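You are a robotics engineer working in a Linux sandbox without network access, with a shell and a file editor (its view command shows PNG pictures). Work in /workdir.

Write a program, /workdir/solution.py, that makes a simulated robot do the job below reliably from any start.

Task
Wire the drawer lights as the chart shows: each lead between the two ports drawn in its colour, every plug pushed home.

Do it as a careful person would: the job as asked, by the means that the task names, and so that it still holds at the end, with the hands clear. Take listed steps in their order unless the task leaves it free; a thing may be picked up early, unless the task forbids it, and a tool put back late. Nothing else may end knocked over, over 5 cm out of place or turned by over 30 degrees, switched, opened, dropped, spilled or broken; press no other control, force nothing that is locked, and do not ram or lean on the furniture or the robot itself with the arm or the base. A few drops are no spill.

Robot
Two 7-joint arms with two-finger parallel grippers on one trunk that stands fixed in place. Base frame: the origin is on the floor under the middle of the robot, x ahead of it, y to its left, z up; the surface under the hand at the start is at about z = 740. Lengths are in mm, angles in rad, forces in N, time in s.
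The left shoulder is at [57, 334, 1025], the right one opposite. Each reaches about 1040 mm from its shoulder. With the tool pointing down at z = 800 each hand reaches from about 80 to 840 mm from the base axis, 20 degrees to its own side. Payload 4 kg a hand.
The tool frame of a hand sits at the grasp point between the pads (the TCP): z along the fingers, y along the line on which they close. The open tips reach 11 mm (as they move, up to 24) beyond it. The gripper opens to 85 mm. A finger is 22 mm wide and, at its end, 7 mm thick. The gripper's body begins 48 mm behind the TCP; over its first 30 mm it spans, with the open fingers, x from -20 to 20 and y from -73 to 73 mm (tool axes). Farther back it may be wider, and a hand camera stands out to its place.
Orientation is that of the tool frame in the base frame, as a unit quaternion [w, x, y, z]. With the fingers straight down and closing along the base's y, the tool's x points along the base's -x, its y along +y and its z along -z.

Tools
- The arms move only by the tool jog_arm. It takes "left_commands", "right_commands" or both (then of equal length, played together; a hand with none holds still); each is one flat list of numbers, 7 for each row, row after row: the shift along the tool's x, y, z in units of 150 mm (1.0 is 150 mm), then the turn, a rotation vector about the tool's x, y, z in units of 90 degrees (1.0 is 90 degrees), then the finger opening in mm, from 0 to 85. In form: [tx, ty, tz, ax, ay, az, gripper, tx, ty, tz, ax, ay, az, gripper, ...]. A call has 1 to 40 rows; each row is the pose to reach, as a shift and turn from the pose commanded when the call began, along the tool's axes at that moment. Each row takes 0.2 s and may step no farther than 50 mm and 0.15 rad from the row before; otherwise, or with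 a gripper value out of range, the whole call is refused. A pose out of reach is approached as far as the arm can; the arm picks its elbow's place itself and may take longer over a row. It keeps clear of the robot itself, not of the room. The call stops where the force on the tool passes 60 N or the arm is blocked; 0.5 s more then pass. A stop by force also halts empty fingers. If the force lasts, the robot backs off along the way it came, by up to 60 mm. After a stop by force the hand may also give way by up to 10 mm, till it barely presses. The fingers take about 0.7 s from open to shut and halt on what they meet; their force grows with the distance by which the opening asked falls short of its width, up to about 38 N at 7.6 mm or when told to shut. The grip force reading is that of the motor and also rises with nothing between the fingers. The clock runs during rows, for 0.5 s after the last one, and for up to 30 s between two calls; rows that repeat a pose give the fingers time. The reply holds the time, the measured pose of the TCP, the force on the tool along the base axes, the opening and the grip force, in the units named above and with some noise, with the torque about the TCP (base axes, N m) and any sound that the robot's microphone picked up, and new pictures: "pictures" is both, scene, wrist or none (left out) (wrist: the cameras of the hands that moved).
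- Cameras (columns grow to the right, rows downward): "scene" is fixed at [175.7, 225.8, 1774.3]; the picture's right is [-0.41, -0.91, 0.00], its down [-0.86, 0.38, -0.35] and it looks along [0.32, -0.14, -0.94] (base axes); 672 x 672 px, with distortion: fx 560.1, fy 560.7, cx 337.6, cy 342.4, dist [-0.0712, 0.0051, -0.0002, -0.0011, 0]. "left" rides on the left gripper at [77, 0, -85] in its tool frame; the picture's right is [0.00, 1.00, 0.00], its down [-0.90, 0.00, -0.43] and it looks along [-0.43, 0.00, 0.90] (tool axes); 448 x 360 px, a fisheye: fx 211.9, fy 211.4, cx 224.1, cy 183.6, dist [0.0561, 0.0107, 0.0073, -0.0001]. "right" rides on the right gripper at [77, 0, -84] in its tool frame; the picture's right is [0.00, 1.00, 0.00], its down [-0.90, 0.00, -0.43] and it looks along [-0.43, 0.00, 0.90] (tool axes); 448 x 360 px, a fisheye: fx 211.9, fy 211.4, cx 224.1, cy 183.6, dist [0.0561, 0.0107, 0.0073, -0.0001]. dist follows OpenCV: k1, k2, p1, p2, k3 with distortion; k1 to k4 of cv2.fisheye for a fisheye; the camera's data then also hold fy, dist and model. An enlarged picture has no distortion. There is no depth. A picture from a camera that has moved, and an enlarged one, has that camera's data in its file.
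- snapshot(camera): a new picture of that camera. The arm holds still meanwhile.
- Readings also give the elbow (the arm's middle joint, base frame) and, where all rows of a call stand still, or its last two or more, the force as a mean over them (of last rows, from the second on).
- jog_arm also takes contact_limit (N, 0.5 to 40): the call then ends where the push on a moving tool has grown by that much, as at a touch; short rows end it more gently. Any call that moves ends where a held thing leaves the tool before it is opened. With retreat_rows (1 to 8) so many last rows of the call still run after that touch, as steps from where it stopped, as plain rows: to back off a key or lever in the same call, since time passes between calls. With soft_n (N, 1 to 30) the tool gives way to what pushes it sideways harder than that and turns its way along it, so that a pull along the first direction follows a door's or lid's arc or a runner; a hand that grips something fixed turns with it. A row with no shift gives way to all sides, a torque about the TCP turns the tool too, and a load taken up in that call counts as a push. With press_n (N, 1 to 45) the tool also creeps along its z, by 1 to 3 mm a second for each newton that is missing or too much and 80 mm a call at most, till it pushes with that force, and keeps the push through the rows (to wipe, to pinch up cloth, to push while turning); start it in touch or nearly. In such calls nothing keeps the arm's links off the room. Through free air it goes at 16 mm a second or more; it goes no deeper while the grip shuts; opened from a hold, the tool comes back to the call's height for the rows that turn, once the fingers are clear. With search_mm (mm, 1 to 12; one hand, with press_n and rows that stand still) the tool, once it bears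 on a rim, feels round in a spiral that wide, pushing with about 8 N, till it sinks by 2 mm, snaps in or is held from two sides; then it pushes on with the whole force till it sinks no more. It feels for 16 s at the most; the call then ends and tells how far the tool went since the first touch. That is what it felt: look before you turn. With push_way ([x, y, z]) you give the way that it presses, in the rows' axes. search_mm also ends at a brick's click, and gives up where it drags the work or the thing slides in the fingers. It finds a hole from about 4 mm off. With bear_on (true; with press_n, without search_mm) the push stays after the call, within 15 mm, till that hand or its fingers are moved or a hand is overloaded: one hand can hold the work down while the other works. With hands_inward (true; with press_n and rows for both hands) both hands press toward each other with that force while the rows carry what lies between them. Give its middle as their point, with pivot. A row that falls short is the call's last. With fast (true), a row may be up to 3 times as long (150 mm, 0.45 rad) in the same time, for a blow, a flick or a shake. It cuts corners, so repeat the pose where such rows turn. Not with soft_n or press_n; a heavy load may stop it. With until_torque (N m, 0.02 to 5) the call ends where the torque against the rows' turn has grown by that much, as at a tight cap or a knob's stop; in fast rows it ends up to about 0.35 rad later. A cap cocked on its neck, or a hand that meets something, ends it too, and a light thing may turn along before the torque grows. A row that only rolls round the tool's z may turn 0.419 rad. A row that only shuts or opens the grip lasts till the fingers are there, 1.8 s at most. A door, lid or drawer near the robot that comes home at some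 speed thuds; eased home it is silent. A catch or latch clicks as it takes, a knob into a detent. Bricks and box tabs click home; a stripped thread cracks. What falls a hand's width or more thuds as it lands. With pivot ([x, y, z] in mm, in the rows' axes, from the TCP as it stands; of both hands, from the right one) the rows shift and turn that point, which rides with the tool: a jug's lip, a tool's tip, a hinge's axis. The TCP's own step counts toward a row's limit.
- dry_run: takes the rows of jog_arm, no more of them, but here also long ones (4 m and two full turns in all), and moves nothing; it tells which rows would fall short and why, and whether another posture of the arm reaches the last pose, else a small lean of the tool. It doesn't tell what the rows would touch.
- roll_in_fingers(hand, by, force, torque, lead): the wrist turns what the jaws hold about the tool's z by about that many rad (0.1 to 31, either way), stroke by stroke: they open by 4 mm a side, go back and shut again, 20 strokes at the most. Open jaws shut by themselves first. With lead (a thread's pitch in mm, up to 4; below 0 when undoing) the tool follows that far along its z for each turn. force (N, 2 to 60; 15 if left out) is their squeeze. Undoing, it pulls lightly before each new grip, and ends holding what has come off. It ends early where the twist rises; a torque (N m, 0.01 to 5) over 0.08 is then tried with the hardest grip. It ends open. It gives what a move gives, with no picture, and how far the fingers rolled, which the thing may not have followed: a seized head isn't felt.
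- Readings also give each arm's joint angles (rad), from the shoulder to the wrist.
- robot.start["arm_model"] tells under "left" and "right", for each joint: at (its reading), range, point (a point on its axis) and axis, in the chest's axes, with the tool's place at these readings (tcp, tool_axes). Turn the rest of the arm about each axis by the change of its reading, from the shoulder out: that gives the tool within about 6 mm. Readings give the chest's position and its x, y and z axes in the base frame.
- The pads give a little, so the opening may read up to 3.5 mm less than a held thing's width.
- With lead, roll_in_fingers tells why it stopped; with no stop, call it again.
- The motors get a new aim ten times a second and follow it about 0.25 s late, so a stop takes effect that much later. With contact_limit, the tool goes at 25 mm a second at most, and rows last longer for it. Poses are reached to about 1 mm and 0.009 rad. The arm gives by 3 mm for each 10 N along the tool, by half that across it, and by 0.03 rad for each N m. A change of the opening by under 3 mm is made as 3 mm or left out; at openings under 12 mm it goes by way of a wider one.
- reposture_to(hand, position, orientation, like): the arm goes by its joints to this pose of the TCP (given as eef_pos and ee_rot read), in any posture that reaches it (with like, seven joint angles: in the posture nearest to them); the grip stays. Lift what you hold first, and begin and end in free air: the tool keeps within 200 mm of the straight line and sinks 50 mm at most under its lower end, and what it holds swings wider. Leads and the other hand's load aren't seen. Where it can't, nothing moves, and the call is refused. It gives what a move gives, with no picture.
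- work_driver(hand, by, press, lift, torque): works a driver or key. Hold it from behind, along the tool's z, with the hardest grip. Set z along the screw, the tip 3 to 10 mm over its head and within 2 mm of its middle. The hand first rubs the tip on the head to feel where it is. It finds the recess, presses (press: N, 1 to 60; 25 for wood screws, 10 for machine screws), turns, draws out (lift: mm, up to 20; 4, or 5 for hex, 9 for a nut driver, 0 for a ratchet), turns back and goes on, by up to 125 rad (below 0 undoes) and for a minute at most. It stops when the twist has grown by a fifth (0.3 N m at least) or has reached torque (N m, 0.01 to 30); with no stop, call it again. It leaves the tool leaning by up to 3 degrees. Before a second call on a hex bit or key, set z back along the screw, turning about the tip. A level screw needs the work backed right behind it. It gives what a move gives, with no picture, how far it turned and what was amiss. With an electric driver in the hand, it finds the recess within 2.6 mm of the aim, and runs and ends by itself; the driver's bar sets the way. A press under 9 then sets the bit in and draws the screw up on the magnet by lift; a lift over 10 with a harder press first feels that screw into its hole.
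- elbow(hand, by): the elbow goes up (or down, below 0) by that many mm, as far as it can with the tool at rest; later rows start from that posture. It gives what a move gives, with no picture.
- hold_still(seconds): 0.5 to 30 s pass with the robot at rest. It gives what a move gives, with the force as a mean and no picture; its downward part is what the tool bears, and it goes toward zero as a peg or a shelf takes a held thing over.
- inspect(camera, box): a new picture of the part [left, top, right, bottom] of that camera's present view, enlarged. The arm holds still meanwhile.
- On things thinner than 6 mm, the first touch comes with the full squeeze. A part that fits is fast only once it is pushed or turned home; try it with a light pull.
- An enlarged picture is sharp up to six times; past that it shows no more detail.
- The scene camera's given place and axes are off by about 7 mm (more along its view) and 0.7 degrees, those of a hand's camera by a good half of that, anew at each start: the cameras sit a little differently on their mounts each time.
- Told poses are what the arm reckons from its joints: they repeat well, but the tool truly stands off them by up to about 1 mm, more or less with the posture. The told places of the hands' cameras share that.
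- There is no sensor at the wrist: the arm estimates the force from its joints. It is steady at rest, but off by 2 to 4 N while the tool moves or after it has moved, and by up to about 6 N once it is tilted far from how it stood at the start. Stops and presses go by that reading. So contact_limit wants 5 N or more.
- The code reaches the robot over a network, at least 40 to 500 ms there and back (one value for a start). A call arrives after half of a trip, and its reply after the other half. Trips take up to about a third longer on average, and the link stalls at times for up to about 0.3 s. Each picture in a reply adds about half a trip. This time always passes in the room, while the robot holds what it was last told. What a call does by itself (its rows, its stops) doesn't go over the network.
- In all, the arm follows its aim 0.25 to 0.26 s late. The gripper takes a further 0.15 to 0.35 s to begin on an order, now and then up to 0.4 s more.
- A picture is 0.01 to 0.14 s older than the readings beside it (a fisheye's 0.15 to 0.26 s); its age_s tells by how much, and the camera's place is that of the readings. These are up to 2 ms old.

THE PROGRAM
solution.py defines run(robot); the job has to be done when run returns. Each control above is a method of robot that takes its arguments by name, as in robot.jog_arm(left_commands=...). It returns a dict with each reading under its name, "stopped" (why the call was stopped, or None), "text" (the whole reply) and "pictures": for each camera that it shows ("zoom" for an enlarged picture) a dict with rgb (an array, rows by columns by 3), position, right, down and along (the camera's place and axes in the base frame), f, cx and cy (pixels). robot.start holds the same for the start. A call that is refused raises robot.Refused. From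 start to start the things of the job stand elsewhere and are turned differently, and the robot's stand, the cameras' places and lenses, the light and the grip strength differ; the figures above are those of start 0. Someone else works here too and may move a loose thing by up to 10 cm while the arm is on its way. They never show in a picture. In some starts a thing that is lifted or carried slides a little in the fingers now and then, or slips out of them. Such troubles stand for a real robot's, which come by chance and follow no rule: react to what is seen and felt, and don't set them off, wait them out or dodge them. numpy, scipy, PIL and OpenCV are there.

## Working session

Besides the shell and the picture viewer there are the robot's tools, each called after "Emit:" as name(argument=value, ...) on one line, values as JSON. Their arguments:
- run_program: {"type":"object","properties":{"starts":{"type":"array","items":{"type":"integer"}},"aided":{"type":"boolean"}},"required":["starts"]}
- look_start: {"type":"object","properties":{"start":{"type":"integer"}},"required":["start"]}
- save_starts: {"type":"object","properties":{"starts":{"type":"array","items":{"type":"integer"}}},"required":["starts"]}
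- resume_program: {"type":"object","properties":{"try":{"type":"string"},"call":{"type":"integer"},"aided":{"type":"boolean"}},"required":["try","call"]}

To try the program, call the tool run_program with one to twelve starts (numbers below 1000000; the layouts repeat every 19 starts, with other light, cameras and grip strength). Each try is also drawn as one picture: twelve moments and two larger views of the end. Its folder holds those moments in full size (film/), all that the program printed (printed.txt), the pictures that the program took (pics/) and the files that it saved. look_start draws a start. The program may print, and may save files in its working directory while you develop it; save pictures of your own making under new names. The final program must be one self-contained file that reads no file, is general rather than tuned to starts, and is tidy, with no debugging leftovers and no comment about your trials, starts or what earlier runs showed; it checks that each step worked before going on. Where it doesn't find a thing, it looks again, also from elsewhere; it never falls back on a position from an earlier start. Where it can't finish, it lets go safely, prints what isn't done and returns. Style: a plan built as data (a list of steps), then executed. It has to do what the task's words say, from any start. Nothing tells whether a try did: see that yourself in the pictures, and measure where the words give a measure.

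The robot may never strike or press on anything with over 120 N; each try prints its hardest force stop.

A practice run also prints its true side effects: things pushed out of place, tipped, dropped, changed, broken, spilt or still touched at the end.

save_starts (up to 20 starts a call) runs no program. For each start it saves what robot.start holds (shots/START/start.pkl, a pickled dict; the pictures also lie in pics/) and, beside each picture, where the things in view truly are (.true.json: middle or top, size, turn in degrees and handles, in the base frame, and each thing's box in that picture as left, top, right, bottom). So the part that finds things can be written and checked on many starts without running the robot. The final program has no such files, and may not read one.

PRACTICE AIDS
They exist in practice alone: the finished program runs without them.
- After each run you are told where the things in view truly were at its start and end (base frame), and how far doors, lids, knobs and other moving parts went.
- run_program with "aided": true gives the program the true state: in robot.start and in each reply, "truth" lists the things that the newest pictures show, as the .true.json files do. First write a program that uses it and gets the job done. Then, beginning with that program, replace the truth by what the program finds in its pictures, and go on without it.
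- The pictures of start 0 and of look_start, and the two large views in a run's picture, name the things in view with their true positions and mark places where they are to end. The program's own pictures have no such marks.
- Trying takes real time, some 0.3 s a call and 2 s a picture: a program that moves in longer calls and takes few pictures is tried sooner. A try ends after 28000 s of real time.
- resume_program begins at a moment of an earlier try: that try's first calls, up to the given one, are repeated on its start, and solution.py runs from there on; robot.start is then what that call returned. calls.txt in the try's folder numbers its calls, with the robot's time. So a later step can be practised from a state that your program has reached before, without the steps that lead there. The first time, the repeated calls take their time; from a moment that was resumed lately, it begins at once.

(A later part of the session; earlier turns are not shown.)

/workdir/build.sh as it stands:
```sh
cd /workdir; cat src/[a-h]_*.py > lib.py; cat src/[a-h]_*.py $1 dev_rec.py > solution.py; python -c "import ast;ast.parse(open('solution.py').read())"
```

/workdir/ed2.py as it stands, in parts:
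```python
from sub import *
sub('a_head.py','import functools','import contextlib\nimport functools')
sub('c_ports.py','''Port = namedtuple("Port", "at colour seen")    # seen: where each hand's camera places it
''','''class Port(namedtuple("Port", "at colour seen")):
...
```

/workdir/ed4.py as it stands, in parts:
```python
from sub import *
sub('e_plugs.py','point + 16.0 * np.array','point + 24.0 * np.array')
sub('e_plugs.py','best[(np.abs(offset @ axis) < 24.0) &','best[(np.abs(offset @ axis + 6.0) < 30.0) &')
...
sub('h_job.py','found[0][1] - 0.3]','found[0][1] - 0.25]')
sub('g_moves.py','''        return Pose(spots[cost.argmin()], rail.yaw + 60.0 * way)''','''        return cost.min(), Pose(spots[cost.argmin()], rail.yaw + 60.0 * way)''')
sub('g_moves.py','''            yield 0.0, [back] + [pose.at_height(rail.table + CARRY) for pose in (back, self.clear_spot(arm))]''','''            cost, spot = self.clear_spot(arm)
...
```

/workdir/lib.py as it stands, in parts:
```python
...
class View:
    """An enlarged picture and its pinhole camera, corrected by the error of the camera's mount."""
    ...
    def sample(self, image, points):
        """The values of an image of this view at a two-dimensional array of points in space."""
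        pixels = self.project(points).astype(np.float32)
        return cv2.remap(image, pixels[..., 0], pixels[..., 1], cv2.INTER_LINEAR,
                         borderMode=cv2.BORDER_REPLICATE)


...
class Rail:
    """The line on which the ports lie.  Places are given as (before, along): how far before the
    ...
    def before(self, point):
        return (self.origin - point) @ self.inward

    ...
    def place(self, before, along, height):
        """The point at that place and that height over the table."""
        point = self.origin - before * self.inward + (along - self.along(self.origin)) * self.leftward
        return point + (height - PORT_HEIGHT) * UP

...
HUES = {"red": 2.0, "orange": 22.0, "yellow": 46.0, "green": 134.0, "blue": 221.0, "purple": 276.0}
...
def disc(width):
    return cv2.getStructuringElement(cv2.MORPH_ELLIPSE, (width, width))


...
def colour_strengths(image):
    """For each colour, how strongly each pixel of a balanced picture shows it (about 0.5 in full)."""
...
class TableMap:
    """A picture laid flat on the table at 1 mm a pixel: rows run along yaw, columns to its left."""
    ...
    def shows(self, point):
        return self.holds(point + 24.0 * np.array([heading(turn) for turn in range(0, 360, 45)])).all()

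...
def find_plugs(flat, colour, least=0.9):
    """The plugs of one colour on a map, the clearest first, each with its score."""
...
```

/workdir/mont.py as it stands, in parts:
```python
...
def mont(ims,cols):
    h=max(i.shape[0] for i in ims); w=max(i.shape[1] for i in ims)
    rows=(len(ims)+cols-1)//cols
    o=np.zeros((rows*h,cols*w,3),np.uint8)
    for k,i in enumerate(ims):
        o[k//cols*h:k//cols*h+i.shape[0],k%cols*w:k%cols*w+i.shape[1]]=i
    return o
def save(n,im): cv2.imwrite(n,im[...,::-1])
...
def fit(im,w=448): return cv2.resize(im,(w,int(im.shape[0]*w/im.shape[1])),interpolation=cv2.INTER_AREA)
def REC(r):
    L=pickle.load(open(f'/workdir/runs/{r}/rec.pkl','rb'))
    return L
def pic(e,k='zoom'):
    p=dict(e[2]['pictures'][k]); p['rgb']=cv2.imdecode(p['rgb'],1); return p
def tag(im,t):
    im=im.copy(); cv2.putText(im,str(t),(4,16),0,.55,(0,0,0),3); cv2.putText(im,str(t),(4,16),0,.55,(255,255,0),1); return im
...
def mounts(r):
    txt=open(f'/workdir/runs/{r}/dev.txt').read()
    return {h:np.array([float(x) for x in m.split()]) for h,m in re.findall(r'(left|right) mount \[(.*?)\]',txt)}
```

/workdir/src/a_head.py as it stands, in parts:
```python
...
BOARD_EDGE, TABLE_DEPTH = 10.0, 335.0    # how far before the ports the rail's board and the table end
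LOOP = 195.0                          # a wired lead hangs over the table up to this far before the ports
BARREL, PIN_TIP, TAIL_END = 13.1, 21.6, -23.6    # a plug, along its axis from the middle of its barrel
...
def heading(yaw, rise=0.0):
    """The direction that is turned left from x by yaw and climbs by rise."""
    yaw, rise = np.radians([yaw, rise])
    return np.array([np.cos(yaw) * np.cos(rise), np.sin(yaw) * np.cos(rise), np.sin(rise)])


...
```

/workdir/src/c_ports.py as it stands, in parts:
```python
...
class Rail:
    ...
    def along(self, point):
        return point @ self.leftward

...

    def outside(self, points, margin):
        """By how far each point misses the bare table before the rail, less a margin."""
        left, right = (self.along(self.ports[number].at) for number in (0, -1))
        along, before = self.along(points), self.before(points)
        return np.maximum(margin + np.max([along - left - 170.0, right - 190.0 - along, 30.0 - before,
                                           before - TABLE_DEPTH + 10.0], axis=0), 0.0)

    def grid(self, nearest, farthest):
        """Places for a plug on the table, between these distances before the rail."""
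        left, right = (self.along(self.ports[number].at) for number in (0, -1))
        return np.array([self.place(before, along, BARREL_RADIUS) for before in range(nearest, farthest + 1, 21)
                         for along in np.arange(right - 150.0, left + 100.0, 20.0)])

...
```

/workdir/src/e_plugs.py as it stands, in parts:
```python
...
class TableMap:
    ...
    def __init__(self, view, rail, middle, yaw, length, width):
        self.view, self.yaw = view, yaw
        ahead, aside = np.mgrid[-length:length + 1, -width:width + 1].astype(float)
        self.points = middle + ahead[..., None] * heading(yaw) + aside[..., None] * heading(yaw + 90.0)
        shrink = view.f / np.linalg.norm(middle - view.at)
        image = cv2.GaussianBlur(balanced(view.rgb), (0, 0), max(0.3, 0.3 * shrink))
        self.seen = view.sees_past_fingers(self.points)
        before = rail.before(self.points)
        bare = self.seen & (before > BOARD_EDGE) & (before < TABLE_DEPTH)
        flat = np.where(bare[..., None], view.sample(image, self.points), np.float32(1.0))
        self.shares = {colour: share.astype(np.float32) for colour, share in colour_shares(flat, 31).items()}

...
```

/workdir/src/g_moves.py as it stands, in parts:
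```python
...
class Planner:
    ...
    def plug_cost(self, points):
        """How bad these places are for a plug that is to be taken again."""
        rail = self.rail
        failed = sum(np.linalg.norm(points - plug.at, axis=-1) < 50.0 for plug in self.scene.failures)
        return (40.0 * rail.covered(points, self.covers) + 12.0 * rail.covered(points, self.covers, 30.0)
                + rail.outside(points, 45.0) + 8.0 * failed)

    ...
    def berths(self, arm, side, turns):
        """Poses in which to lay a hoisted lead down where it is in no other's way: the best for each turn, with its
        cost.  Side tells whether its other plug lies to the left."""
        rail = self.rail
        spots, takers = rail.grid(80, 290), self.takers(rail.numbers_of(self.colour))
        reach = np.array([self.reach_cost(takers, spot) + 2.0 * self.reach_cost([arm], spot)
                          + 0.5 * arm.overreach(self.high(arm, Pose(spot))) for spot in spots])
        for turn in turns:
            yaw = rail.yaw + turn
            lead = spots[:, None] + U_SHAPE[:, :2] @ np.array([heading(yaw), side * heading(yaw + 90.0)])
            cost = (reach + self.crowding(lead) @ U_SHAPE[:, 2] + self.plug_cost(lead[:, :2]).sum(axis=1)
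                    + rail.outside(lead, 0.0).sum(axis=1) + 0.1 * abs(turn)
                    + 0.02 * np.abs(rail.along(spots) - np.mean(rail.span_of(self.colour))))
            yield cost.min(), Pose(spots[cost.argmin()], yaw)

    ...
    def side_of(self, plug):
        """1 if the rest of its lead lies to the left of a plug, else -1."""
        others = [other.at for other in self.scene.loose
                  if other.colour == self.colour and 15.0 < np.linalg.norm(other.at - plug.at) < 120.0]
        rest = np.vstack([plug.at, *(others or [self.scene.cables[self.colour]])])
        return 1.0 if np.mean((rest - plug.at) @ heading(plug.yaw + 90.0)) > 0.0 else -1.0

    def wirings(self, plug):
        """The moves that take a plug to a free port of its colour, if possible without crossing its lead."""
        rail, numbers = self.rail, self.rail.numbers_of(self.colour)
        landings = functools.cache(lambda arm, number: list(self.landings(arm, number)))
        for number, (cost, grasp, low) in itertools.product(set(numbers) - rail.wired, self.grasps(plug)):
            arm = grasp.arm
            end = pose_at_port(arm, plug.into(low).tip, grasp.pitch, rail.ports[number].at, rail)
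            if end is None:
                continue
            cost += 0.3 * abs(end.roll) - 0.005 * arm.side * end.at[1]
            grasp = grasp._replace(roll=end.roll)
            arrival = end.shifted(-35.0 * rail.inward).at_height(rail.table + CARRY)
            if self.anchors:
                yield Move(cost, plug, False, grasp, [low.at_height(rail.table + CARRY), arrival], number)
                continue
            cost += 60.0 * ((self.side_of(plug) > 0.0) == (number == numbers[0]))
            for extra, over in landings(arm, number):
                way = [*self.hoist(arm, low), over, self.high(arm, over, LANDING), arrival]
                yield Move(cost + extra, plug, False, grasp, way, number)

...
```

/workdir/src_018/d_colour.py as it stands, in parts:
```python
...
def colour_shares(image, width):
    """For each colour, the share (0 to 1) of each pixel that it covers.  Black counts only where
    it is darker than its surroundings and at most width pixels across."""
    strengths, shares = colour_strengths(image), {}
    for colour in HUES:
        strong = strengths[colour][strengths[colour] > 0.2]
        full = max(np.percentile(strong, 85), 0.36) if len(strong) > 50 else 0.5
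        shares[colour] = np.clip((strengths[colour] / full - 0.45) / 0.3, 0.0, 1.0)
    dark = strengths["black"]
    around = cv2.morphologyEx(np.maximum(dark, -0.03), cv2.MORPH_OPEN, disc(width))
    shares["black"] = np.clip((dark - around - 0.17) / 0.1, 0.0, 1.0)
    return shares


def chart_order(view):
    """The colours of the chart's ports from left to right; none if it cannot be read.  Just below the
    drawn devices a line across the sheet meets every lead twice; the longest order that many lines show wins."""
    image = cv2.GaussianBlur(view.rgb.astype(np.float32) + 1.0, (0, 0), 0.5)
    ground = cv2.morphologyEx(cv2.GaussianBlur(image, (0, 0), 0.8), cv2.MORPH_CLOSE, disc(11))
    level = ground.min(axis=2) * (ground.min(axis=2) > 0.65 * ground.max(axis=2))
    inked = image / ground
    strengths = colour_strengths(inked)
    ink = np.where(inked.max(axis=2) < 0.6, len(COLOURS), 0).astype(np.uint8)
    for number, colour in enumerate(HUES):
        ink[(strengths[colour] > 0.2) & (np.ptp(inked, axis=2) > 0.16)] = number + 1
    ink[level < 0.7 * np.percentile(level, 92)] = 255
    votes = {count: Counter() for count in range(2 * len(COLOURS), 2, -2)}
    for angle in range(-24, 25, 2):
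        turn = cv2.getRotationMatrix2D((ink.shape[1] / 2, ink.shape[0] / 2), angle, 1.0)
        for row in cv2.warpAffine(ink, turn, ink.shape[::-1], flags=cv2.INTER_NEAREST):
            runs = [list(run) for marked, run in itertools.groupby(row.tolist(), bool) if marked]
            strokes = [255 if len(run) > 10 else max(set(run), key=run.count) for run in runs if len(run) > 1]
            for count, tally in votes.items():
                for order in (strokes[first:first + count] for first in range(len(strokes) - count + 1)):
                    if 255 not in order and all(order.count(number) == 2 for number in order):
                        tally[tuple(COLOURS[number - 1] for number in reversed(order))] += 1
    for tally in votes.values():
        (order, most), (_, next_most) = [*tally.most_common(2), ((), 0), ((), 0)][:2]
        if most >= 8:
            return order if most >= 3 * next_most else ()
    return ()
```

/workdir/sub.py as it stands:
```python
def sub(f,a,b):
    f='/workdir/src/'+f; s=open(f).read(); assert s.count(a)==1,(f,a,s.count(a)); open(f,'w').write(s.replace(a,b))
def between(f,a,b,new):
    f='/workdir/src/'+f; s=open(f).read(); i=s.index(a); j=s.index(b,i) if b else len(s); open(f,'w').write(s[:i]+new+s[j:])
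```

View /workdir/runs/021_start7/film.png

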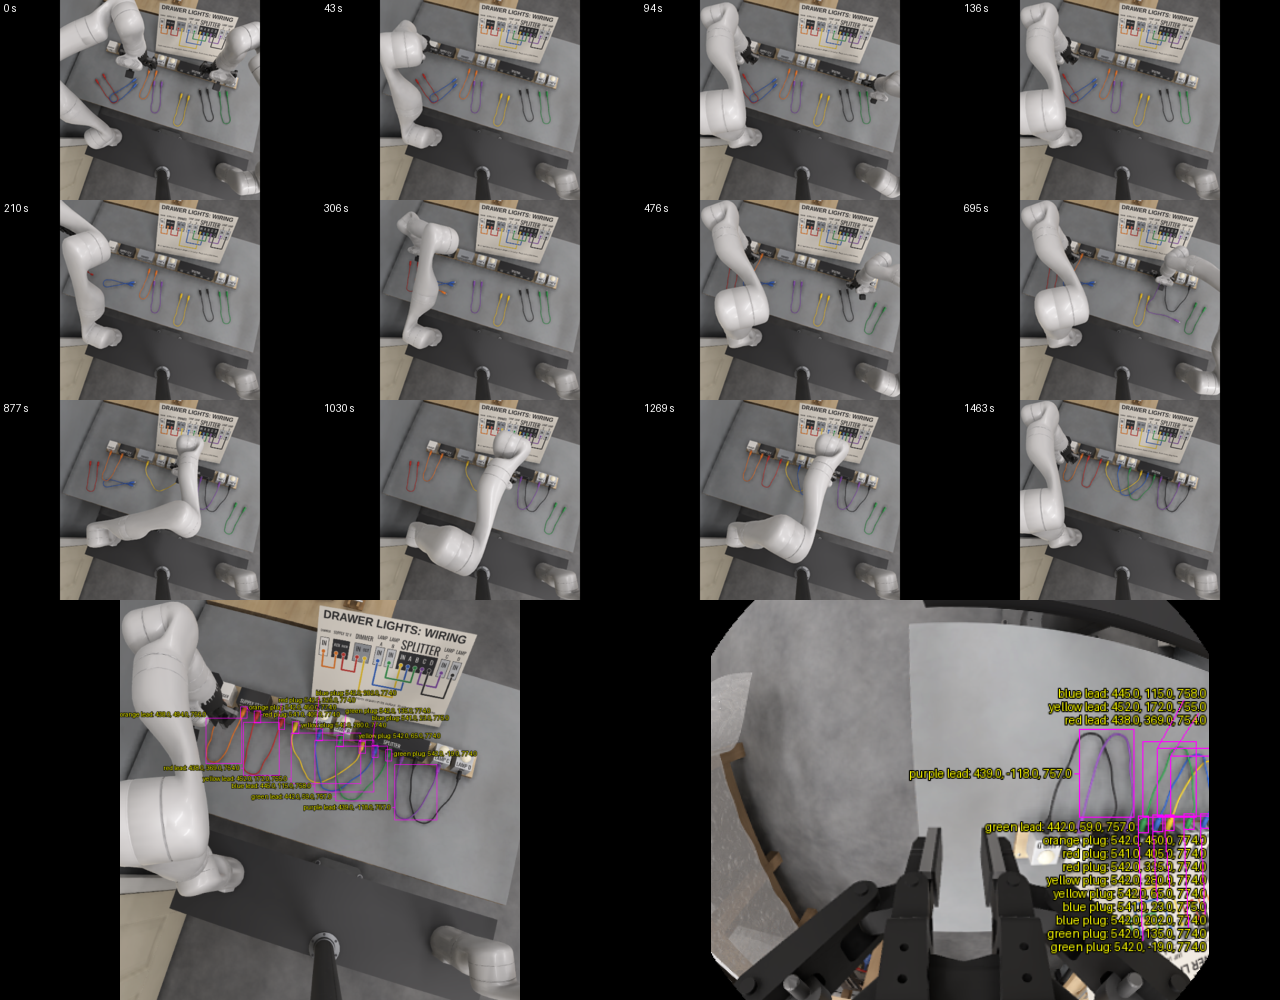

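```bash
cd /workdir && sed -n '/^\[465\]/,/^\[485\]/p' runs/021_start7/dev.txt | cut -c1-200; sed -n '/STEP the second black/,/home/p' runs/021_start6/dev.txt | cut -c1-200;  grep -hE "push|eased" runs/021_start6/dev.txt | cut -c1-110 | head -50; ls -la runs/021_start7; grep -E "find black|loose" runs/021_start7/dev.txt | cut -c1-600
```

```text
[465]  take blue  [404. 335. 746.] left [-60.   0.  -0.] port 5 cost 18 clock 903.2 [(402.0, 338.0, 1189.0, -60.0, 0.0, 0.0), (389.0, 42.0, 1189.0, -0.0, 0.0, -0.0), (389.0, 42.0, 1059.0, -0.0, 0.0, -
[468]   first [404.3 335.8 745.8] -63.5 0.97 guess [404. 335. 746.] -60
[471]   plug [404.  336.  746.3] -63.4 -1.4 0.99 [  0. 221.] over table 0.6
[471]   grasp z 767.7 shift 24.0
[478]   opening 12.8 held [-3.5  0.1 21.7] [-1.    -0.     0.003] [-0.2  0.4 -0.1]
[481]   in hand [-3.6 -1.8 21.7] [-1.     0.012  0.003] tip [-25.2  -1.6  21.8] 0.12 12.8
[481] the first blue plug: the blue plug has shifted in the fingers
[485]   laid down [433.   8. 768.] 0 meant [432.   9. 819.]
[548] STEP the second black plug
[551]  find black -232 [(352.0, -277.0, 130, 1.1, 0.0, 112.0), (402.0, -392.0, 30, 1.04, 0.0, 70.0)]
[552]  take black  [ 402. -392.  746.] right [30.  0.  0.] port 11 cost 4 clock 1147.9 [(504.0, -253.0, 870.0, 0.0, 0.0, 0.0)]
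[555]   first [ 417.6 -385.4  746.3] 26.8 0.23 guess [ 402. -392.  746.] 30
[555] the second black plug: the black plug does not lie as it seemed
[558]  find black -277 [(352.0, -277.0, 130, 1.09, 0.0, 116.0), (392.0, -436.0, 0, 0.97, 19.0, 180.0), (404.0, -391.0, 30, 0.97, 0.0, 88.0)]
[559]  take black  [ 352. -277.  746.] right [130.   0.   0.] port 11 cost 15 clock 1155.0 [(504.0, -253.0, 870.0, 0.0, 0.0, 0.0)]
[562]   first [ 351.3 -277.1  746.3] 123.7 0.95 guess [ 352. -277.  746.] 130
[565]   plug [ 351.5 -277.2  746.8] 123.5 0.4 0.97 [ 0. 78.] over table 0.5
[565]   grasp z 768.3 shift 0.0
[569]   opening 12.7 held [-2.7 -0.  21.8] [-1.    -0.001 -0.001] [-0.   0.3 -0.1]
[572]   in hand [-2.3  0.2 21.8] [-1.    -0.002 -0.001] tip [-23.9   0.1  21.8] 1.0 12.7
[576]   in hand [-2.6  0.1 21.8] [-1.     0.001 -0.001] tip [-24.2   0.2  21.8] 0.88 12.7
[576]   hole off [ 0.   -0.03 -0.21] [0.75]
[580]   push 14.0 tip [ 4.3 -0.1 -1. ] [-11.1, 1.0, 4.5] [-0.2 -0.6 -0.3]  1196.8
[581]   push 20.0 tip [ 9.3 -0.  -0.9] [-12.5, 4.3, 3.3] [-0.1 -0.7 -0.3] heard: snap 1198.5
[582]   eased [ 9.3 -0.1 -0.9] [-2.7, 3.8, 0.5]
[586]   home? black [ 0.9 -0.1  0. ] 0.96
[164]   push 14.0 tip [ 2.6 -0.5 -1.7] [-13.4, 1.9, 4.4] [ 0.2 -0.8  0.2]  313.7
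[165]   push 20.0 tip [ 4.5 -0.2 -1.6] [-18.8, 2.1, 6.8] [ 0.2 -1.1  0.2]  315.1
[166]   push 27.0 tip [ 9.6 -0.2 -1.7] [-20.8, 1.8, 7.8] [ 0.2 -1.3  0.2] heard: snap 316.6
[167]   eased [ 9.6 -0.1 -1.6] [-1.6, -0.2, -1.5]
[194]   push 14.0 tip [ 4.1 -0.2 -0.9] [-10.7, 1.3, 2.1] [ 0.  -0.9 -0.1]  364.6
[195]   push 20.0 tip [ 9.2 -0.2 -1.1] [-13.4, 1.2, 2.4] [ 0.1 -1.   0.1] heard: snap 366.1
[196]   eased [ 9.3 -0.1 -1. ] [-1.6, -0.1, -2.1]
[230]   push 14.0 tip [ 4.5 -0.1 -1.2] [-11.8, 0.0, 3.1] [ 0.5 -0.6 -0.1]  449.6
[231]   push 20.0 tip [ 9.1 -0.1 -1.2] [-14.0, 1.2, 5.9] [ 0.3 -0.8 -0.1] heard: snap 451.2
[232]   eased [ 9.1 -0.1 -1.1] [-3.6, 0.3, -0.8]
[262]   push 14.0 tip [ 3.6 -0.1 -1.1] [-11.3, 0.0, 5.2] [-0.2 -0.5  0.2]  505.7
[263]   push 20.0 tip [ 7.5 -0.1 -1. ] [-16.4, 1.0, 7.2] [-0.2 -0.7  0.2]  507.2
[264]   push 27.0 tip [ 9.4 -0.1 -1.4] [-27.4, 1.9, 9.7] [ 0.  -1.7  0. ] heard: snap 508.8
[265]   eased [ 9.1  0.1 -1.3] [-2.2, 0.6, 0.3]
[329]   push 14.0 tip [ 2.8  0.1 -1. ] [-10.9, 2.1, 1.2] [ 0.1 -0.3  0. ]  685.7
[330]   push 20.0 tip [ 3.9  0.  -1. ] [-15.8, 1.2, 3.3] [ 0.1 -0.7 -0.1]  687.1
[331]   push 27.0 tip [ 8.8  0.  -1.1] [-17.4, 1.1, 5.0] [ 0.1 -0.7 -0.1] heard: snap 688.6
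[332]   eased [ 8.7 -0.  -1. ] [1.2, 2.1, -2.3]
[363]   push 14.0 tip [ 2.1 -0.2 -1. ] [-11.9, 2.5, 3.8] [-0.  -0.8  0.5]  739.0
[364]   push 20.0 tip [ 4.  -0.1 -0.8] [-16.1, 2.9, 6.2] [-0.  -0.9  0.5]  740.2
[365]   push 27.0 tip [ 8.9 -0.2 -0.8] [-16.7, 3.2, 6.4] [-0.  -1.1  0.3] heard: snap 741.7
[366]   eased [ 8.9 -0.1 -0.6] [1.6, 3.9, -0.3]
[403]   push 14.0 tip [ 4.3 -0.7 -1.2] [-11.6, 1.1, 4.0] [ 0.  -0.3 -0.1]  831.6
[404]   push 20.0 tip [ 9.  -0.5 -1.3] [-16.0, 2.7, 5.4] [ 0.1 -0.5 -0.3] heard: snap 833.2
[405]   eased [ 9.1 -0.5 -1.2] [-4.4, 0.4, 1.3]
[437]   push 14.0 tip [ 3.9 -0.3 -1. ] [-6.8, 1.3, 2.7] [ 0.3 -0.8 -0.3]  891.9
[438]   push 20.0 tip [ 8.4 -0.4 -0.8] [-10.6, 1.7, 3.2] [ 0.3 -0.9 -0.3] heard: snap 893.3
[439]   eased [ 8.3 -0.5 -0.7] [0.2, 2.9, -2.2]
[475]   push 14.0 tip [ 4.  -0.2 -1. ] [-11.9, 2.0, 1.8] [-0.  -0.8  0.2]  994.8
[476]   push 20.0 tip [ 8.4 -0.2 -1.2] [-15.2, 1.9, 2.5] [ 0.1 -1.   0.2] heard: snap 996.3
[477]   eased [ 8.4 -0.2 -1.2] [-2.4, 0.7, -1.0]
[508]   push 14.0 tip [ 4.3 -0.1 -0.3] [-7.8, 3.5, 2.5] [0.  5.5 0. ]  1055.3
[509]   push 20.0 tip [ 8.7 -0.1 -0.2] [-11.2, 1.2, 4.7] [0.  5.4 0. ] heard: snap 1057.0
[510]   eased [ 8.8 -0.2 -0.2] [-0.3, 2.4, 1.4]
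[542]   push 14.0 tip [ 3.7 -0.2 -0.8] [-9.5, 3.5, 1.0] [-0.1 -0.7 -0.1]  1135.3
[543]   push 20.0 tip [ 8.4 -0.  -1. ] [-10.8, 1.8, 2.0] [-0.1 -0.9 -0.1] heard: snap 1136.8
[544]   eased [ 8.5  0.1 -1. ] [-0.3, 0.6, -2.2]
[580]   push 14.0 tip [ 4.3 -0.1 -1. ] [-11.1, 1.0, 4.5] [-0.2 -0.6 -0.3]  1196.8
[581]   push 20.0 tip [ 9.3 -0.  -0.9] [-12.5, 4.3, 3.3] [-0.1 -0.7 -0.3] heard: snap 1198.5
[582]   eased [ 9.3 -0.1 -0.9] [-2.7, 3.8, 0.5]
[614]   push 14.0 tip [ 4.5 -0.2 -1.1] [-8.6, 1.3, -0.3] [ 0.1 -0.7  0. ]  1295.3
[615]   push 20.0 tip [ 9.7 -0.1 -1.3] [-10.3, -1.4, 1.6] [ 0.  -0.9 -0.1] heard: snap 1297.0
[616]   eased [ 9.7 -0.2 -1.3] [-2.4, -0.3, -2.6]
[647]   push 14.0 tip [ 3.4 -0.2 -0.9] [-8.8, 0.1, 0.4] [-0.   4.2 -0.2]  1351.3
[648]   push 20.0 tip [ 4.6 -0.  -0.9] [-14.8, -1.0, 2.3] [ 0.1  3.8 -0.5]  1352.7
[649]   push 27.0 tip [ 9.1 -0.  -1. ] [-15.9, -0.1, 3.4] [ 0.2  3.8 -0.4] heard: snap 1354.2
[650]   eased [ 9.2 -0.1 -0.8] [-0.9, 2.8, -2.1]
total 23084
drwxr-xr-x  4 agent agent     4096 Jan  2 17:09 .
drwxr-xr-x 37 agent agent     4096 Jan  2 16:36 ..
-rw-r--r--  1 agent agent    15252 Jan  1  1970 calls.txt
-rw-r--r--  1 agent agent    20622 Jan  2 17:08 dev.txt
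drwxr-xr-x  2 agent agent     4096 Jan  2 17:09 film
-rw-r--r--  1 agent agent  1085839 Jan  1  1970 film.png
drwxr-xr-x  2 agent agent    12288 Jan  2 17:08 pics
-rw-r--r--  1 agent agent       21 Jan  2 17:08 printed.txt
-rw-r--r--  1 agent agent 14578329 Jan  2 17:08 rec.pkl
-rw-r--r--  1 agent agent    83337 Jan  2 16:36 solution.py
-rw-r--r--  1 agent agent  7805790 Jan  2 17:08 states.pkl
[110] loose [('red', 346.0, 552.0, 50), ('red', 391.0, 521.0, 50), ('orange', 510.0, 214.0, 0), ('orange', 508.0, 260.0, 0), ('blue', 422.0, 329.0, -30), ('blue', 390.0, 314.0, -20), ('purple', 440.0, 204.0, 10), ('yellow', 412.0, -22.0, 0), ('yellow', 412.0, 24.0, 0), ('purple', 450.0, 160.0, 10), ('green', 511.0, -242.0, 20), ('green', 495.0, -199.0, 20), ('black', 469.0, -81.0, 30), ('black', 491.0, -121.0, 30)] ('orange', 'black', 'purple', 'yellow', 'blue', 'red', 'green')
[247]  find black 180 []
[250]  find black 264 []
[253]  find black 22 [(469.0, -82.0, 20, 1.15, 0.0, 51.0), (488.0, -125.0, 20, 1.11, 0.0, 97.0)]
[287]  find black -247 [(399.0, -246.0, -70, 1.13, 0.0, 2.0), (446.0, -298.0, 170, 0.86, 57.0, 286.0)]
```

```bash
cd /workdir && cat > sh.py <<'E'
# sh.py RUN:call,call ... -> montage of the last zoom picture at or before each call
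import sys
from mont import *
ims=[]
for a in sys.argv[1:]:
    r,cs=a.split(':'); L=REC(r)
    for c in map(int,cs.split(',')):
        while L[c][0]!='inspect': c-=1
        ims.append(tag(fit(pic(L[c])['rgb'],448),f'{r[-7:]} {c}'))
save('v/a.png',mont(ims,min(len(ims),4)))
E
python sh.py 021_start7:468,481,140,247 021_start6:551,555,558,562
```

```text
(no output)
```

View /workdir/v/a.png

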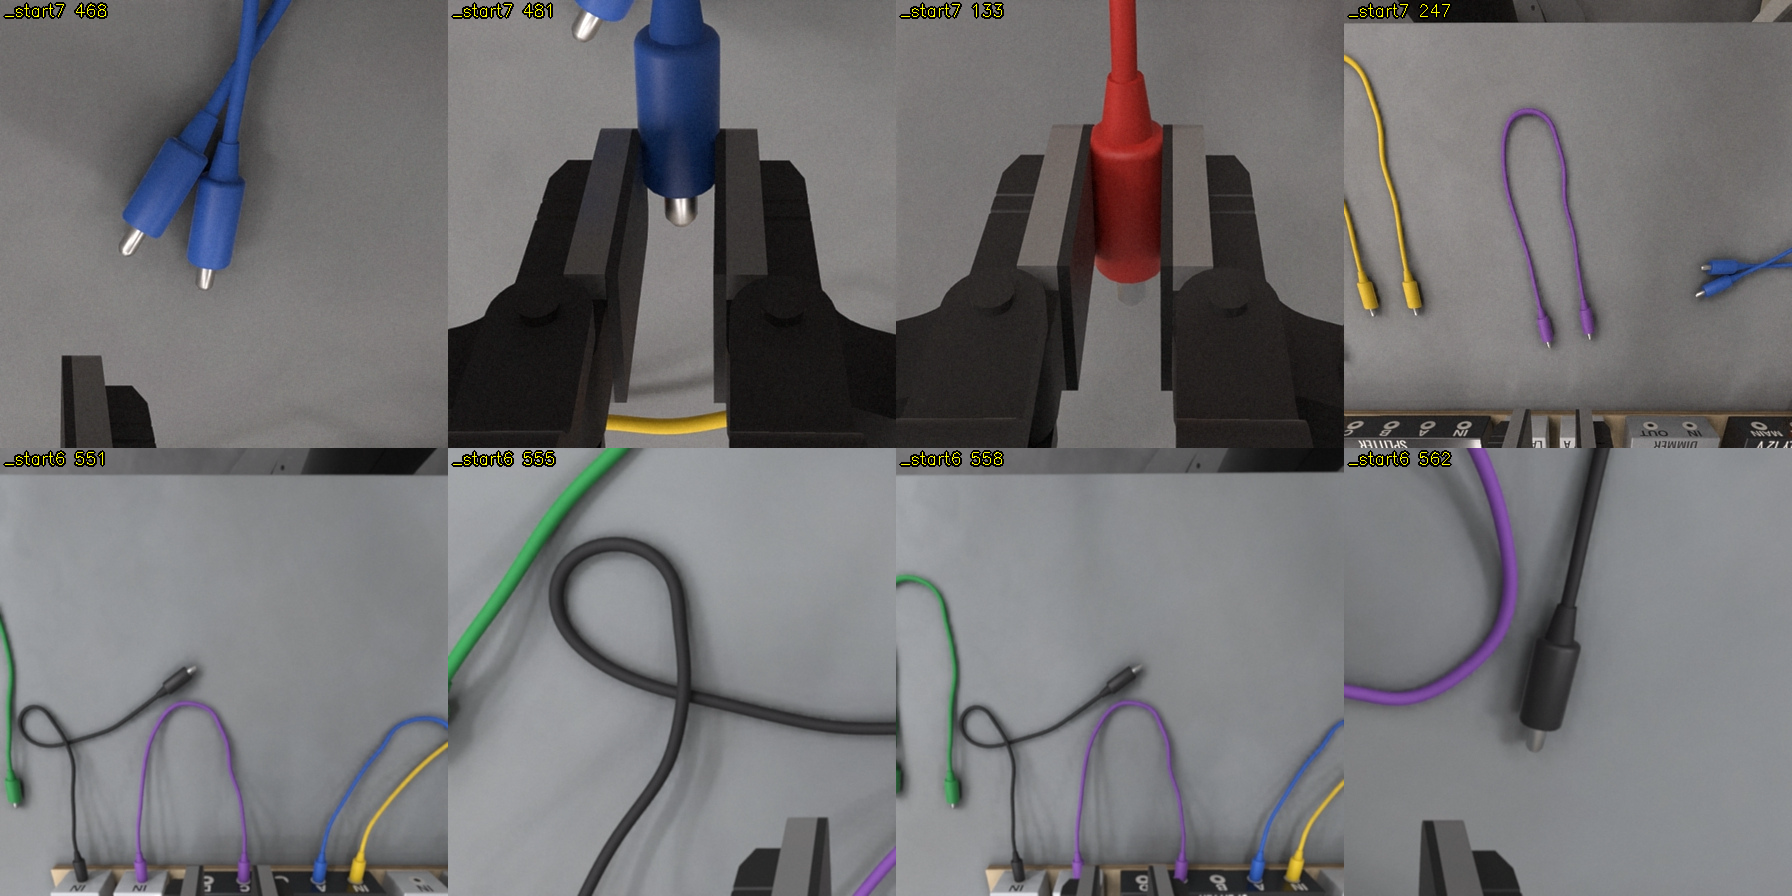

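```bash
cd /workdir && grep -E "find black|take black" runs/021_start6/dev.txt | cut -c1-250; cat > t10.py <<'E'
import lib
from lib import *
from mont import *
import re,sys,glob,os
def maps(R):
    L=REC(R); M=mounts(R); txt=open(f'runs/{R}/dev.txt').read()
    x=float(re.search(r'left mount \[.*?\] \[\[\s*([\d.]+)',txt).group(1))
    rail=Rail([np.array([x,y,774.]) for y in (300,0,-300)])
    for i,e in enumerate(L):
        if e[0]=='inspect' and abs(e[1]['box'][2]-e[1]['box'][0]-220)<.5 and i>95:
            v=View(pic(e),M[e[1]['camera']]); yield i,v,rail
if __name__=='__main__':
  old=lib.colour_shares
  def variant(lo,wd):
    def f(image,width):
        sh=old(image,width); dark=colour_strengths(image)['black']
        around = cv2.morphologyEx(np.maximum(dark, -0.03), cv2.MORPH_OPEN, disc(width))
        d=dark-around
        peak=np.maximum(cv2.dilate(cv2.blur(d,(5,5)),disc(21)),0.36)
        sh['black']=np.clip((d/peak-lo)/wd,0,1); return sh
    return f
  for R in sys.argv[1:]:
    for i,v,rail in maps(R):
        out=[]
        for f in (old,variant(.5,.25),variant(.6,.2)):
            lib.colour_shares=f
            flat=TableMap(v,rail,rail.place(175.,v.at[1],6.35),0.,190,200)
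            out.append([round(s,2) for p,s in find_plugs(flat,'black',0.8) if flat.shows(p.at) and rail.before(p.at)>35][:4])
        if any(out): print(R,i,*out)
E
python t10.py 021_start6 021_start7 015_start0
```

```text
[520]  find black -185 [(412.0, -183.0, -30, 1.13, 0.0, 4.0), (384.0, -222.0, -40, 1.04, 0.0, 35.0)]
[521]  take black  [ 412. -183.  746.] right [-30.   0.   0.] port 13 cost -2 clock 1071.7 [(409.0, -182.0, 1190.0, -30.0, 0.0, 0.0), (390.0, -232.0, 1190.0, 0.0, 0.0, 0.0), (390.0, -232.0, 1060.0, 0.0, 0.0, 0.0), (504.0, -392.0, 870.0, 0.0, 0.0, 0.0
[551]  find black -232 [(352.0, -277.0, 130, 1.1, 0.0, 112.0), (402.0, -392.0, 30, 1.04, 0.0, 70.0)]
[552]  take black  [ 402. -392.  746.] right [30.  0.  0.] port 11 cost 4 clock 1147.9 [(504.0, -253.0, 870.0, 0.0, 0.0, 0.0)]
[558]  find black -277 [(352.0, -277.0, 130, 1.09, 0.0, 116.0), (392.0, -436.0, 0, 0.97, 19.0, 180.0), (404.0, -391.0, 30, 0.97, 0.0, 88.0)]
[559]  take black  [ 352. -277.  746.] right [130.   0.   0.] port 11 cost 15 clock 1155.0 [(504.0, -253.0, 870.0, 0.0, 0.0, 0.0)]
021_start6 97 [0.81] [] []
021_start6 101 [1.17, 1.16, 0.83, 0.8] [0.94, 0.91] [0.82]
021_start6 104 [1.03] [0.94] [0.87]
021_start6 136 [0.87, 0.87, 0.87, 0.86] [] [0.82]
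021_start6 273 [1.09, 1.01] [1.01, 0.92] [0.94, 0.83]
021_start6 276 [1.1, 1.04] [0.99, 0.94] [0.91, 0.87]
021_start6 304 [1.08, 1.04] [0.99, 0.92] [0.92, 0.83]
021_start6 307 [1.2, 0.9, 0.89, 0.84] [1.07] [0.95]
021_start6 339 [0.95] [0.92] [0.86]
021_start6 374 [0.93, 0.8] [] []
021_start6 378 [1.2, 1.09, 0.87, 0.83] [0.93, 0.92] [0.84]
021_start6 413 [1.22, 0.87, 0.87, 0.8] [1.0] [0.87]
021_start6 446 [1.2, 0.87, 0.86] [1.02, 1.0] [0.9, 0.88]
021_start6 450 [1.03, 0.9, 0.89, 0.88] [0.83] [0.81]
021_start6 485 [1.21, 1.09, 0.85, 0.82] [1.03, 0.99] [0.93, 0.86]
021_start6 517 [1.09, 1.01, 0.85] [1.0, 0.89] [0.93, 0.84]
021_start6 520 [1.14, 1.04] [0.98, 0.85] [0.86]
021_start6 551 [1.1, 1.04, 0.81] [0.98] [0.89]
021_start6 558 [1.1, 0.97, 0.97, 0.85] [1.03] [0.94]
021_start6 592 [0.91] [0.83] []
021_start7 106 [1.15, 1.12, 0.81, 0.81] [1.18, 1.16] [1.09, 1.05]
021_start7 110 [1.33, 1.27] [1.18, 1.06] [1.04, 0.9]
021_start7 142 [1.04, 0.9, 0.88, 0.88] [0.9] [0.88]
021_start7 183 [0.85] [] []
021_start7 213 [1.29, 1.22] [1.04, 0.99] [0.89, 0.85]
021_start7 216 [1.31, 1.27] [1.15, 1.08] [1.02, 0.93]
021_start7 243 [1.28, 1.22, 0.87] [1.07, 1.01] [0.91, 0.89]
021_start7 253 [1.14, 1.11, 0.82] [1.19, 1.15] [1.11, 1.06]
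021_start7 287 [1.13, 0.87, 0.81] [1.0, 0.84] [0.89]
021_start7 321 [0.86] [] []
021_start7 361 [0.9, 0.86, 0.82] [0.87] []
021_start7 397 [0.93] [] []
021_start7 490 [0.9] [] []
021_start7 563 [1.05, 0.91, 0.9, 0.89] [0.88] [0.84]
021_start7 662 [0.87, 0.82] [] []
015_start0 100 [0.84] [] []
015_start0 103 [1.22, 1.17] [1.17, 1.12] [1.08, 1.01]
015_start0 107 [1.33, 1.3] [1.16, 1.09] [1.01, 0.94]
015_start0 110 [1.27, 1.26, 0.85, 0.81] [1.04, 1.0] [0.9, 0.87]
015_start0 139 [1.28, 0.85] [1.13] [0.99]
```

```bash
cd /workdir && cat > t11.py <<'E'
from t10 import *
ims=[]
for R,cs in (('021_start6',(520,551,450)),('021_start7',(142,253,563))):
  for i,v,rail in maps(R):
    if i in cs:
        flat=TableMap(v,rail,rail.place(175.,v.at[1],6.35),0.,190,200)
        rgb=v.sample(v.rgb,flat.points); sh=np.dstack([(flat.shares['black']*255).astype(np.uint8)]*3)
        for p,s in find_plugs(flat,'black',0.85):
            c=((p.at-flat.points[0,0])[[1,0]]).astype(int); cv2.putText(sh,f'{s:.2f}',(c[0]+10,c[1]),0,.45,(255,255,0),1)
        ims+=[tag(rgb,i),sh]
save('v/a.png',mont(ims,4))
E
python t11.py
```

```text
(no output)
```

View /workdir/v/a.png

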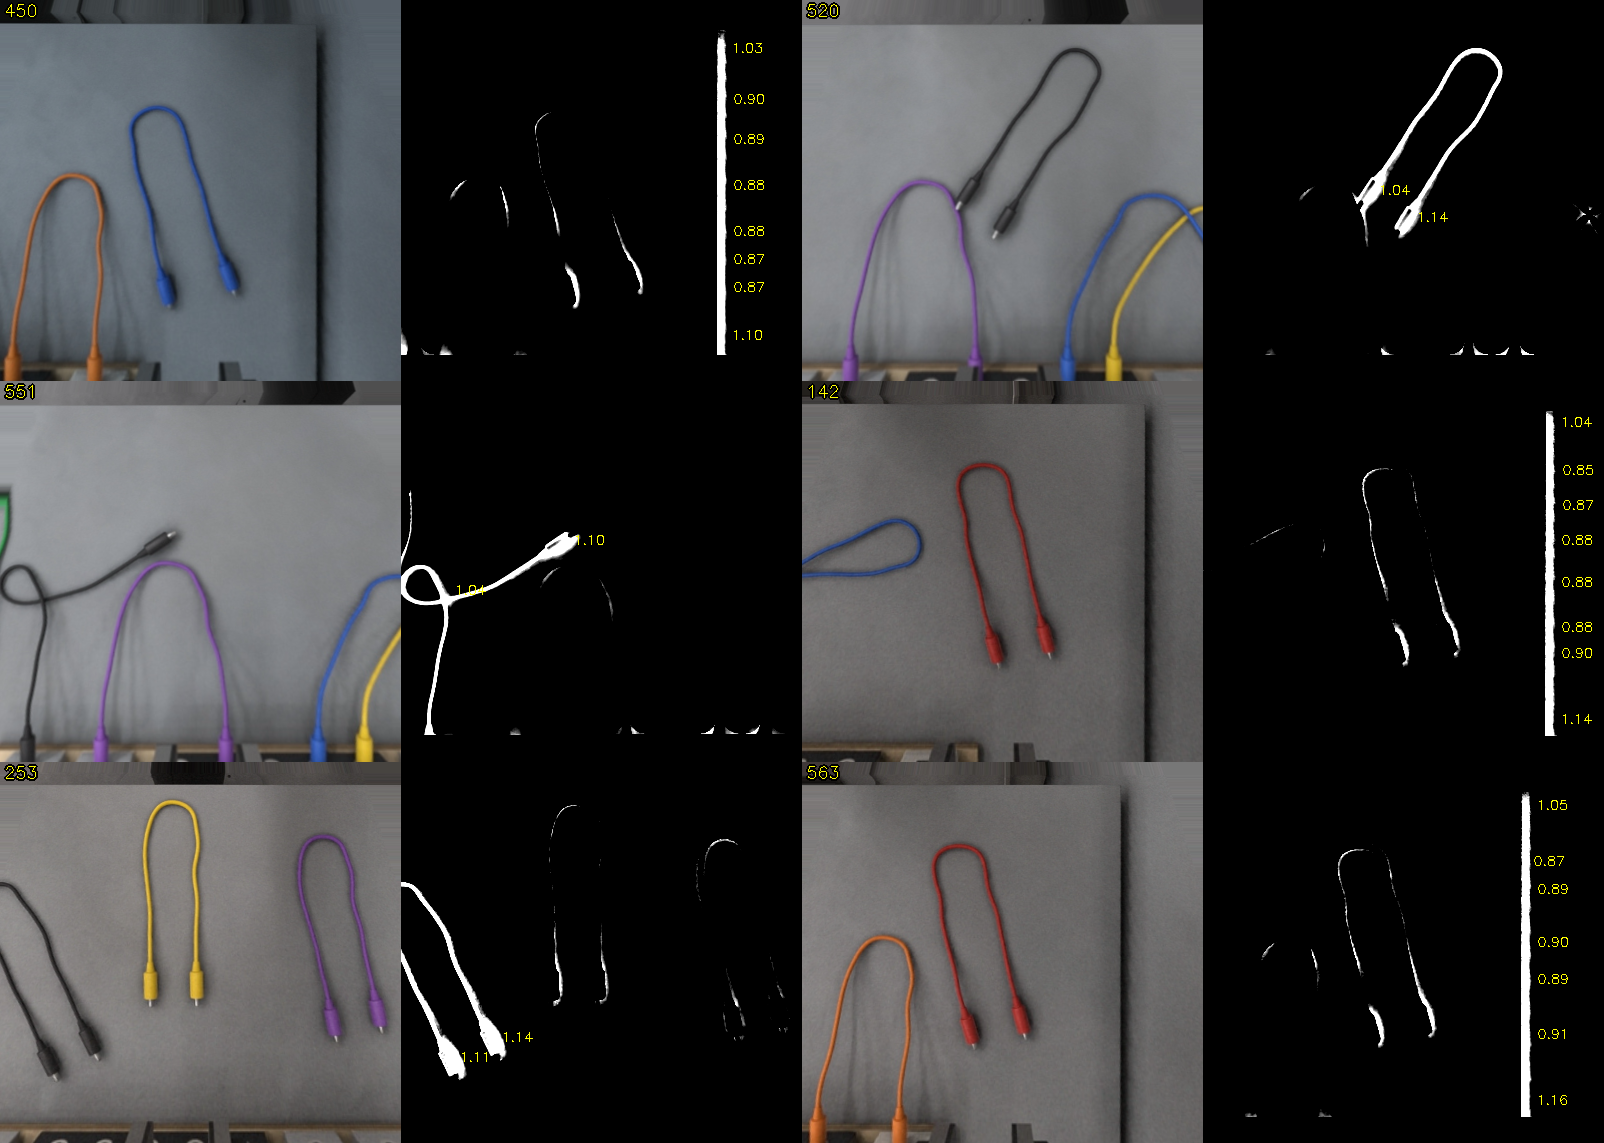

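```bash
cd /workdir && cat > t12.py <<'E'
from t10 import *
old=lib.colour_shares
def variant(lo,wd,close,floor):
    def f(image,width):
        sh=old(image,width); dark=colour_strengths(image)['black']
        around = cv2.morphologyEx(np.maximum(dark, -0.03), cv2.MORPH_OPEN, disc(width))
        d=cv2.morphologyEx(dark-around,cv2.MORPH_CLOSE,disc(close))
        peak=np.maximum(cv2.dilate(cv2.blur(d,(7,7)),disc(21)),floor)
        col=cv2.dilate(np.max([sh[c] for c in HUES],axis=0),disc(7))
        sh['black']=np.clip((d/peak-lo)/wd,0,1)*(1-col); return sh
    return f
import pickle
for R in sys.argv[1:]:
    txt=open(f'runs/{R}/dev.txt').read(); top=float(re.search(r'left mount \[.*?\] \[\[.*?\]\s*\[\s*([\d.]+)',txt,re.S).group(1))
    for i,v,rail in maps(R):
        out=[]
        for f in (old,variant(.5,.25,7,.33),variant(.6,.2,7,.3),variant(.6,.2,9,.3)):
            lib.colour_shares=f
            flat=TableMap(v,rail,rail.place(175.,v.at[1],6.35),0.,190,200)
            out.append([round(s,2) for p,s in find_plugs(flat,'black',0.8) if flat.shows(p.at) and rail.before(p.at)>35 and p.at[1]<top+170][:4])
        if any(out): print(R,i,*out)
E
python t12.py 021_start6 021_start7 015_start0 012_start0
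```

```text
021_start6 97 [0.81] [] [] []
021_start6 101 [1.17, 1.16, 0.83, 0.8] [1.28, 1.12] [1.17, 0.94] [1.18, 0.96]
021_start6 104 [1.03] [1.31] [1.3] [1.3]
021_start6 273 [1.09, 1.01] [1.32, 1.29] [1.34, 1.28] [1.32, 1.29]
021_start6 276 [1.1, 1.04] [1.33, 1.3] [1.32, 1.3] [1.34, 1.3]
021_start6 304 [1.08, 1.04] [1.32, 1.29] [1.34, 1.28] [1.33, 1.28]
021_start6 307 [1.2, 0.9, 0.89, 0.84] [1.12, 0.81] [1.02] [1.03]
021_start6 339 [0.95] [1.31] [1.31] [1.32]
021_start6 374 [0.93, 0.8] [0.84] [] []
021_start6 378 [1.2, 1.09, 0.87, 0.83] [1.2, 1.08] [1.03, 0.97] [1.05, 1.01]
021_start6 413 [1.22, 0.87, 0.87, 0.8] [1.09, 0.82] [0.97] [0.98]
021_start6 446 [1.2, 0.87, 0.86] [1.1, 0.81] [0.99, 0.97] [0.98]
021_start6 485 [1.21, 1.09, 0.85, 0.82] [1.11, 1.08, 0.81] [0.99, 0.96] [1.02, 0.97]
021_start6 517 [1.09, 1.01, 0.85] [1.33, 1.31] [1.34, 1.32] [1.34, 1.29]
021_start6 520 [1.14, 1.04] [1.33, 1.25] [1.33, 1.17] [1.32, 1.19]
021_start6 551 [1.1, 1.04, 0.81] [1.29, 0.87] [1.26] [1.3, 0.8]
021_start6 558 [1.1, 0.97, 0.97, 0.85] [1.27, 0.84] [1.28] [1.3]
021_start6 592 [0.91] [0.8] [] []
021_start7 106 [1.15, 1.12, 0.81, 0.81] [1.22, 1.22] [1.17, 1.14] [1.17, 1.14]
021_start7 110 [1.33, 1.27] [1.34, 1.31] [1.33, 1.28] [1.32, 1.29]
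021_start7 183 [0.85] [] [] []
021_start7 213 [1.29, 1.22] [1.32, 1.26] [1.31, 1.17] [1.31, 1.18]
021_start7 216 [1.31, 1.27] [1.33, 1.32] [1.32, 1.28] [1.32, 1.29]
021_start7 243 [1.28, 1.22, 0.87] [1.32, 1.29] [1.3, 1.18] [1.3, 1.19]
021_start7 253 [1.14, 1.11, 0.82] [1.22, 1.21] [1.16, 1.14] [1.16, 1.13]
021_start7 287 [1.13, 0.87, 0.81] [1.26] [1.13] [1.3]
021_start7 321 [0.86] [] [] []
021_start7 361 [0.9, 0.86, 0.82] [] [] []
021_start7 397 [0.93] [] [] []
021_start7 490 [0.9] [] [] []
021_start7 662 [0.87, 0.82] [] [] []
015_start0 100 [0.84] [] [] []
015_start0 103 [1.22, 1.17] [1.26, 1.21] [1.16, 1.13] [1.17, 1.14]
015_start0 107 [1.33, 1.3] [1.33, 1.31] [1.31, 1.29] [1.31, 1.29]
015_start0 110 [1.27, 1.26, 0.85, 0.81] [1.31, 1.26] [1.27, 1.13] [1.28, 1.14]
015_start0 139 [1.28, 0.85] [1.32] [1.28] [1.31]
```

```bash
cd /workdir && cat > ed5.py <<'E'
from sub import *
between('d_colour.py','''    """For each colour, the share''','def chart_order','''    """For each colour, the share (0 to 1) of each pixel that it covers.  Black counts only where it is at most
    width pixels across and much darker than its surroundings, and not in the shadow of another colour."""
    strengths, shares = colour_strengths(image), {}
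    for colour in HUES:
        strong = strengths[colour][strengths[colour] > 0.2]
        full = max(np.percentile(strong, 85), 0.36) if len(strong) > 50 else 0.5
        shares[colour] = np.clip((strengths[colour] / full - 0.45) / 0.3, 0.0, 1.0)
    around = cv2.morphologyEx(np.maximum(strengths["black"], -0.03), cv2.MORPH_OPEN, disc(width))
    dark = cv2.morphologyEx(strengths["black"] - around, cv2.MORPH_CLOSE, disc(7))
    full = np.maximum(cv2.dilate(cv2.blur(dark, (7, 7)), disc(21)), 0.33)
    coloured = cv2.dilate(np.max(list(shares.values()), axis=0), disc(7))
    shares["black"] = np.clip((dark / full - 0.5) / 0.25, 0.0, 1.0) * (1.0 - coloured)
    return shares


''')
sub('e_plugs.py','''        before = rail.before(self.points)
        bare = self.seen & (before > BOARD_EDGE) & (before < TABLE_DEPTH)
''','''        bare = self.seen & (rail.outside(self.points) <= 0.0)
''')
between('c_ports.py','    def outside(self','    def grid(self','''    def outside(self, points, margin=0.0):
        """By how far each point misses the bare table before the rail, less a margin all round."""
        misses = [BOARD_EDGE - self.before(points), self.before(points) - TABLE_DEPTH]
        if self.ports:
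            left, right = (self.along(self.ports[number].at) for number in (0, -1))
            misses += [self.along(points) - left - TABLE_END, right - TABLE_END - self.along(points)]
        return np.maximum(np.max(misses, axis=0) + margin, 0.0)

''')
sub('a_head.py','''LOOP = 195.0''','''TABLE_END = 185.0                     # the table goes on at least this far beyond the outer ports
LOOP = 195.0''')
sub('g_moves.py','rail.outside(points, 45.0)','rail.outside(points, 55.0)')
sub('g_moves.py','rail.outside(lead, 0.0)','rail.outside(lead, 15.0)')
between('g_moves.py','        others = [other.at for other in self.scene.loose','    def wirings','''        others = [other.at for other in self.scene.loose
                  if other.colour == self.colour and 15.0 < np.linalg.norm(other.at - plug.at) < 120.0]
        rest = np.vstack([plug.at, *(others or [self.scene.cables[self.colour]])]) - plug.at
        return 1.0 if np.mean(rest[np.linalg.norm(rest, axis=1) < 200.0] @ heading(plug.yaw + 90.0)) > 0.0 else -1.0

''')
E
python ed5.py; sh build.sh; python lint.py; python t9.py | cut -c1-150 | tail -7
```

```text
undefined []
unused ['_', '__init__']
long []
 find green -350 [(502.0, -327.0, 0, 1.35, 0.0, 35.0), (504.0, -373.0, 0, 1.35, 0.0, 25.0)]
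9 [ 478. -374.  746.] right (1.6781768798827985, 0.0, 0.0) None [(475.0, -374.0, 870.0, 2.0, 0.0, 0.0), (425.0, -374.0, 1190.0, 2.0, 0.0, -0.0), (475.
green 0.3539612293243408 0.5007233619689941 1.5727503299713135
 find black -201 [(410.0, -183.0, -30, 1.26, 0.0, 0.0), (382.0, -218.0, -40, 1.13, 0.0, 0.0)]
-2 [ 382. -218.  746.] right (-40.00000000000002, 0.0, 0.0) 11 [(380.0, -216.0, 870.0, -40.0, 0.0, 0.0), (504.0, -253.0, 870.0, -0.0, 0.0, 0.0)]
 find black -201 [(410.0, -183.0, -30, 1.27, 0.0, 0.0), (382.0, -219.0, -40, 1.13, 0.0, 1.0)]
-1 [ 382. -219.  746.] right (-40.00000000000002, 0.0, 0.0) None [(380.0, -217.0, 765.0, -40.0, 0.0, 0.0), (380.0, -217.0, 870.0, -40.0, 0.0, 0.0), (4
```

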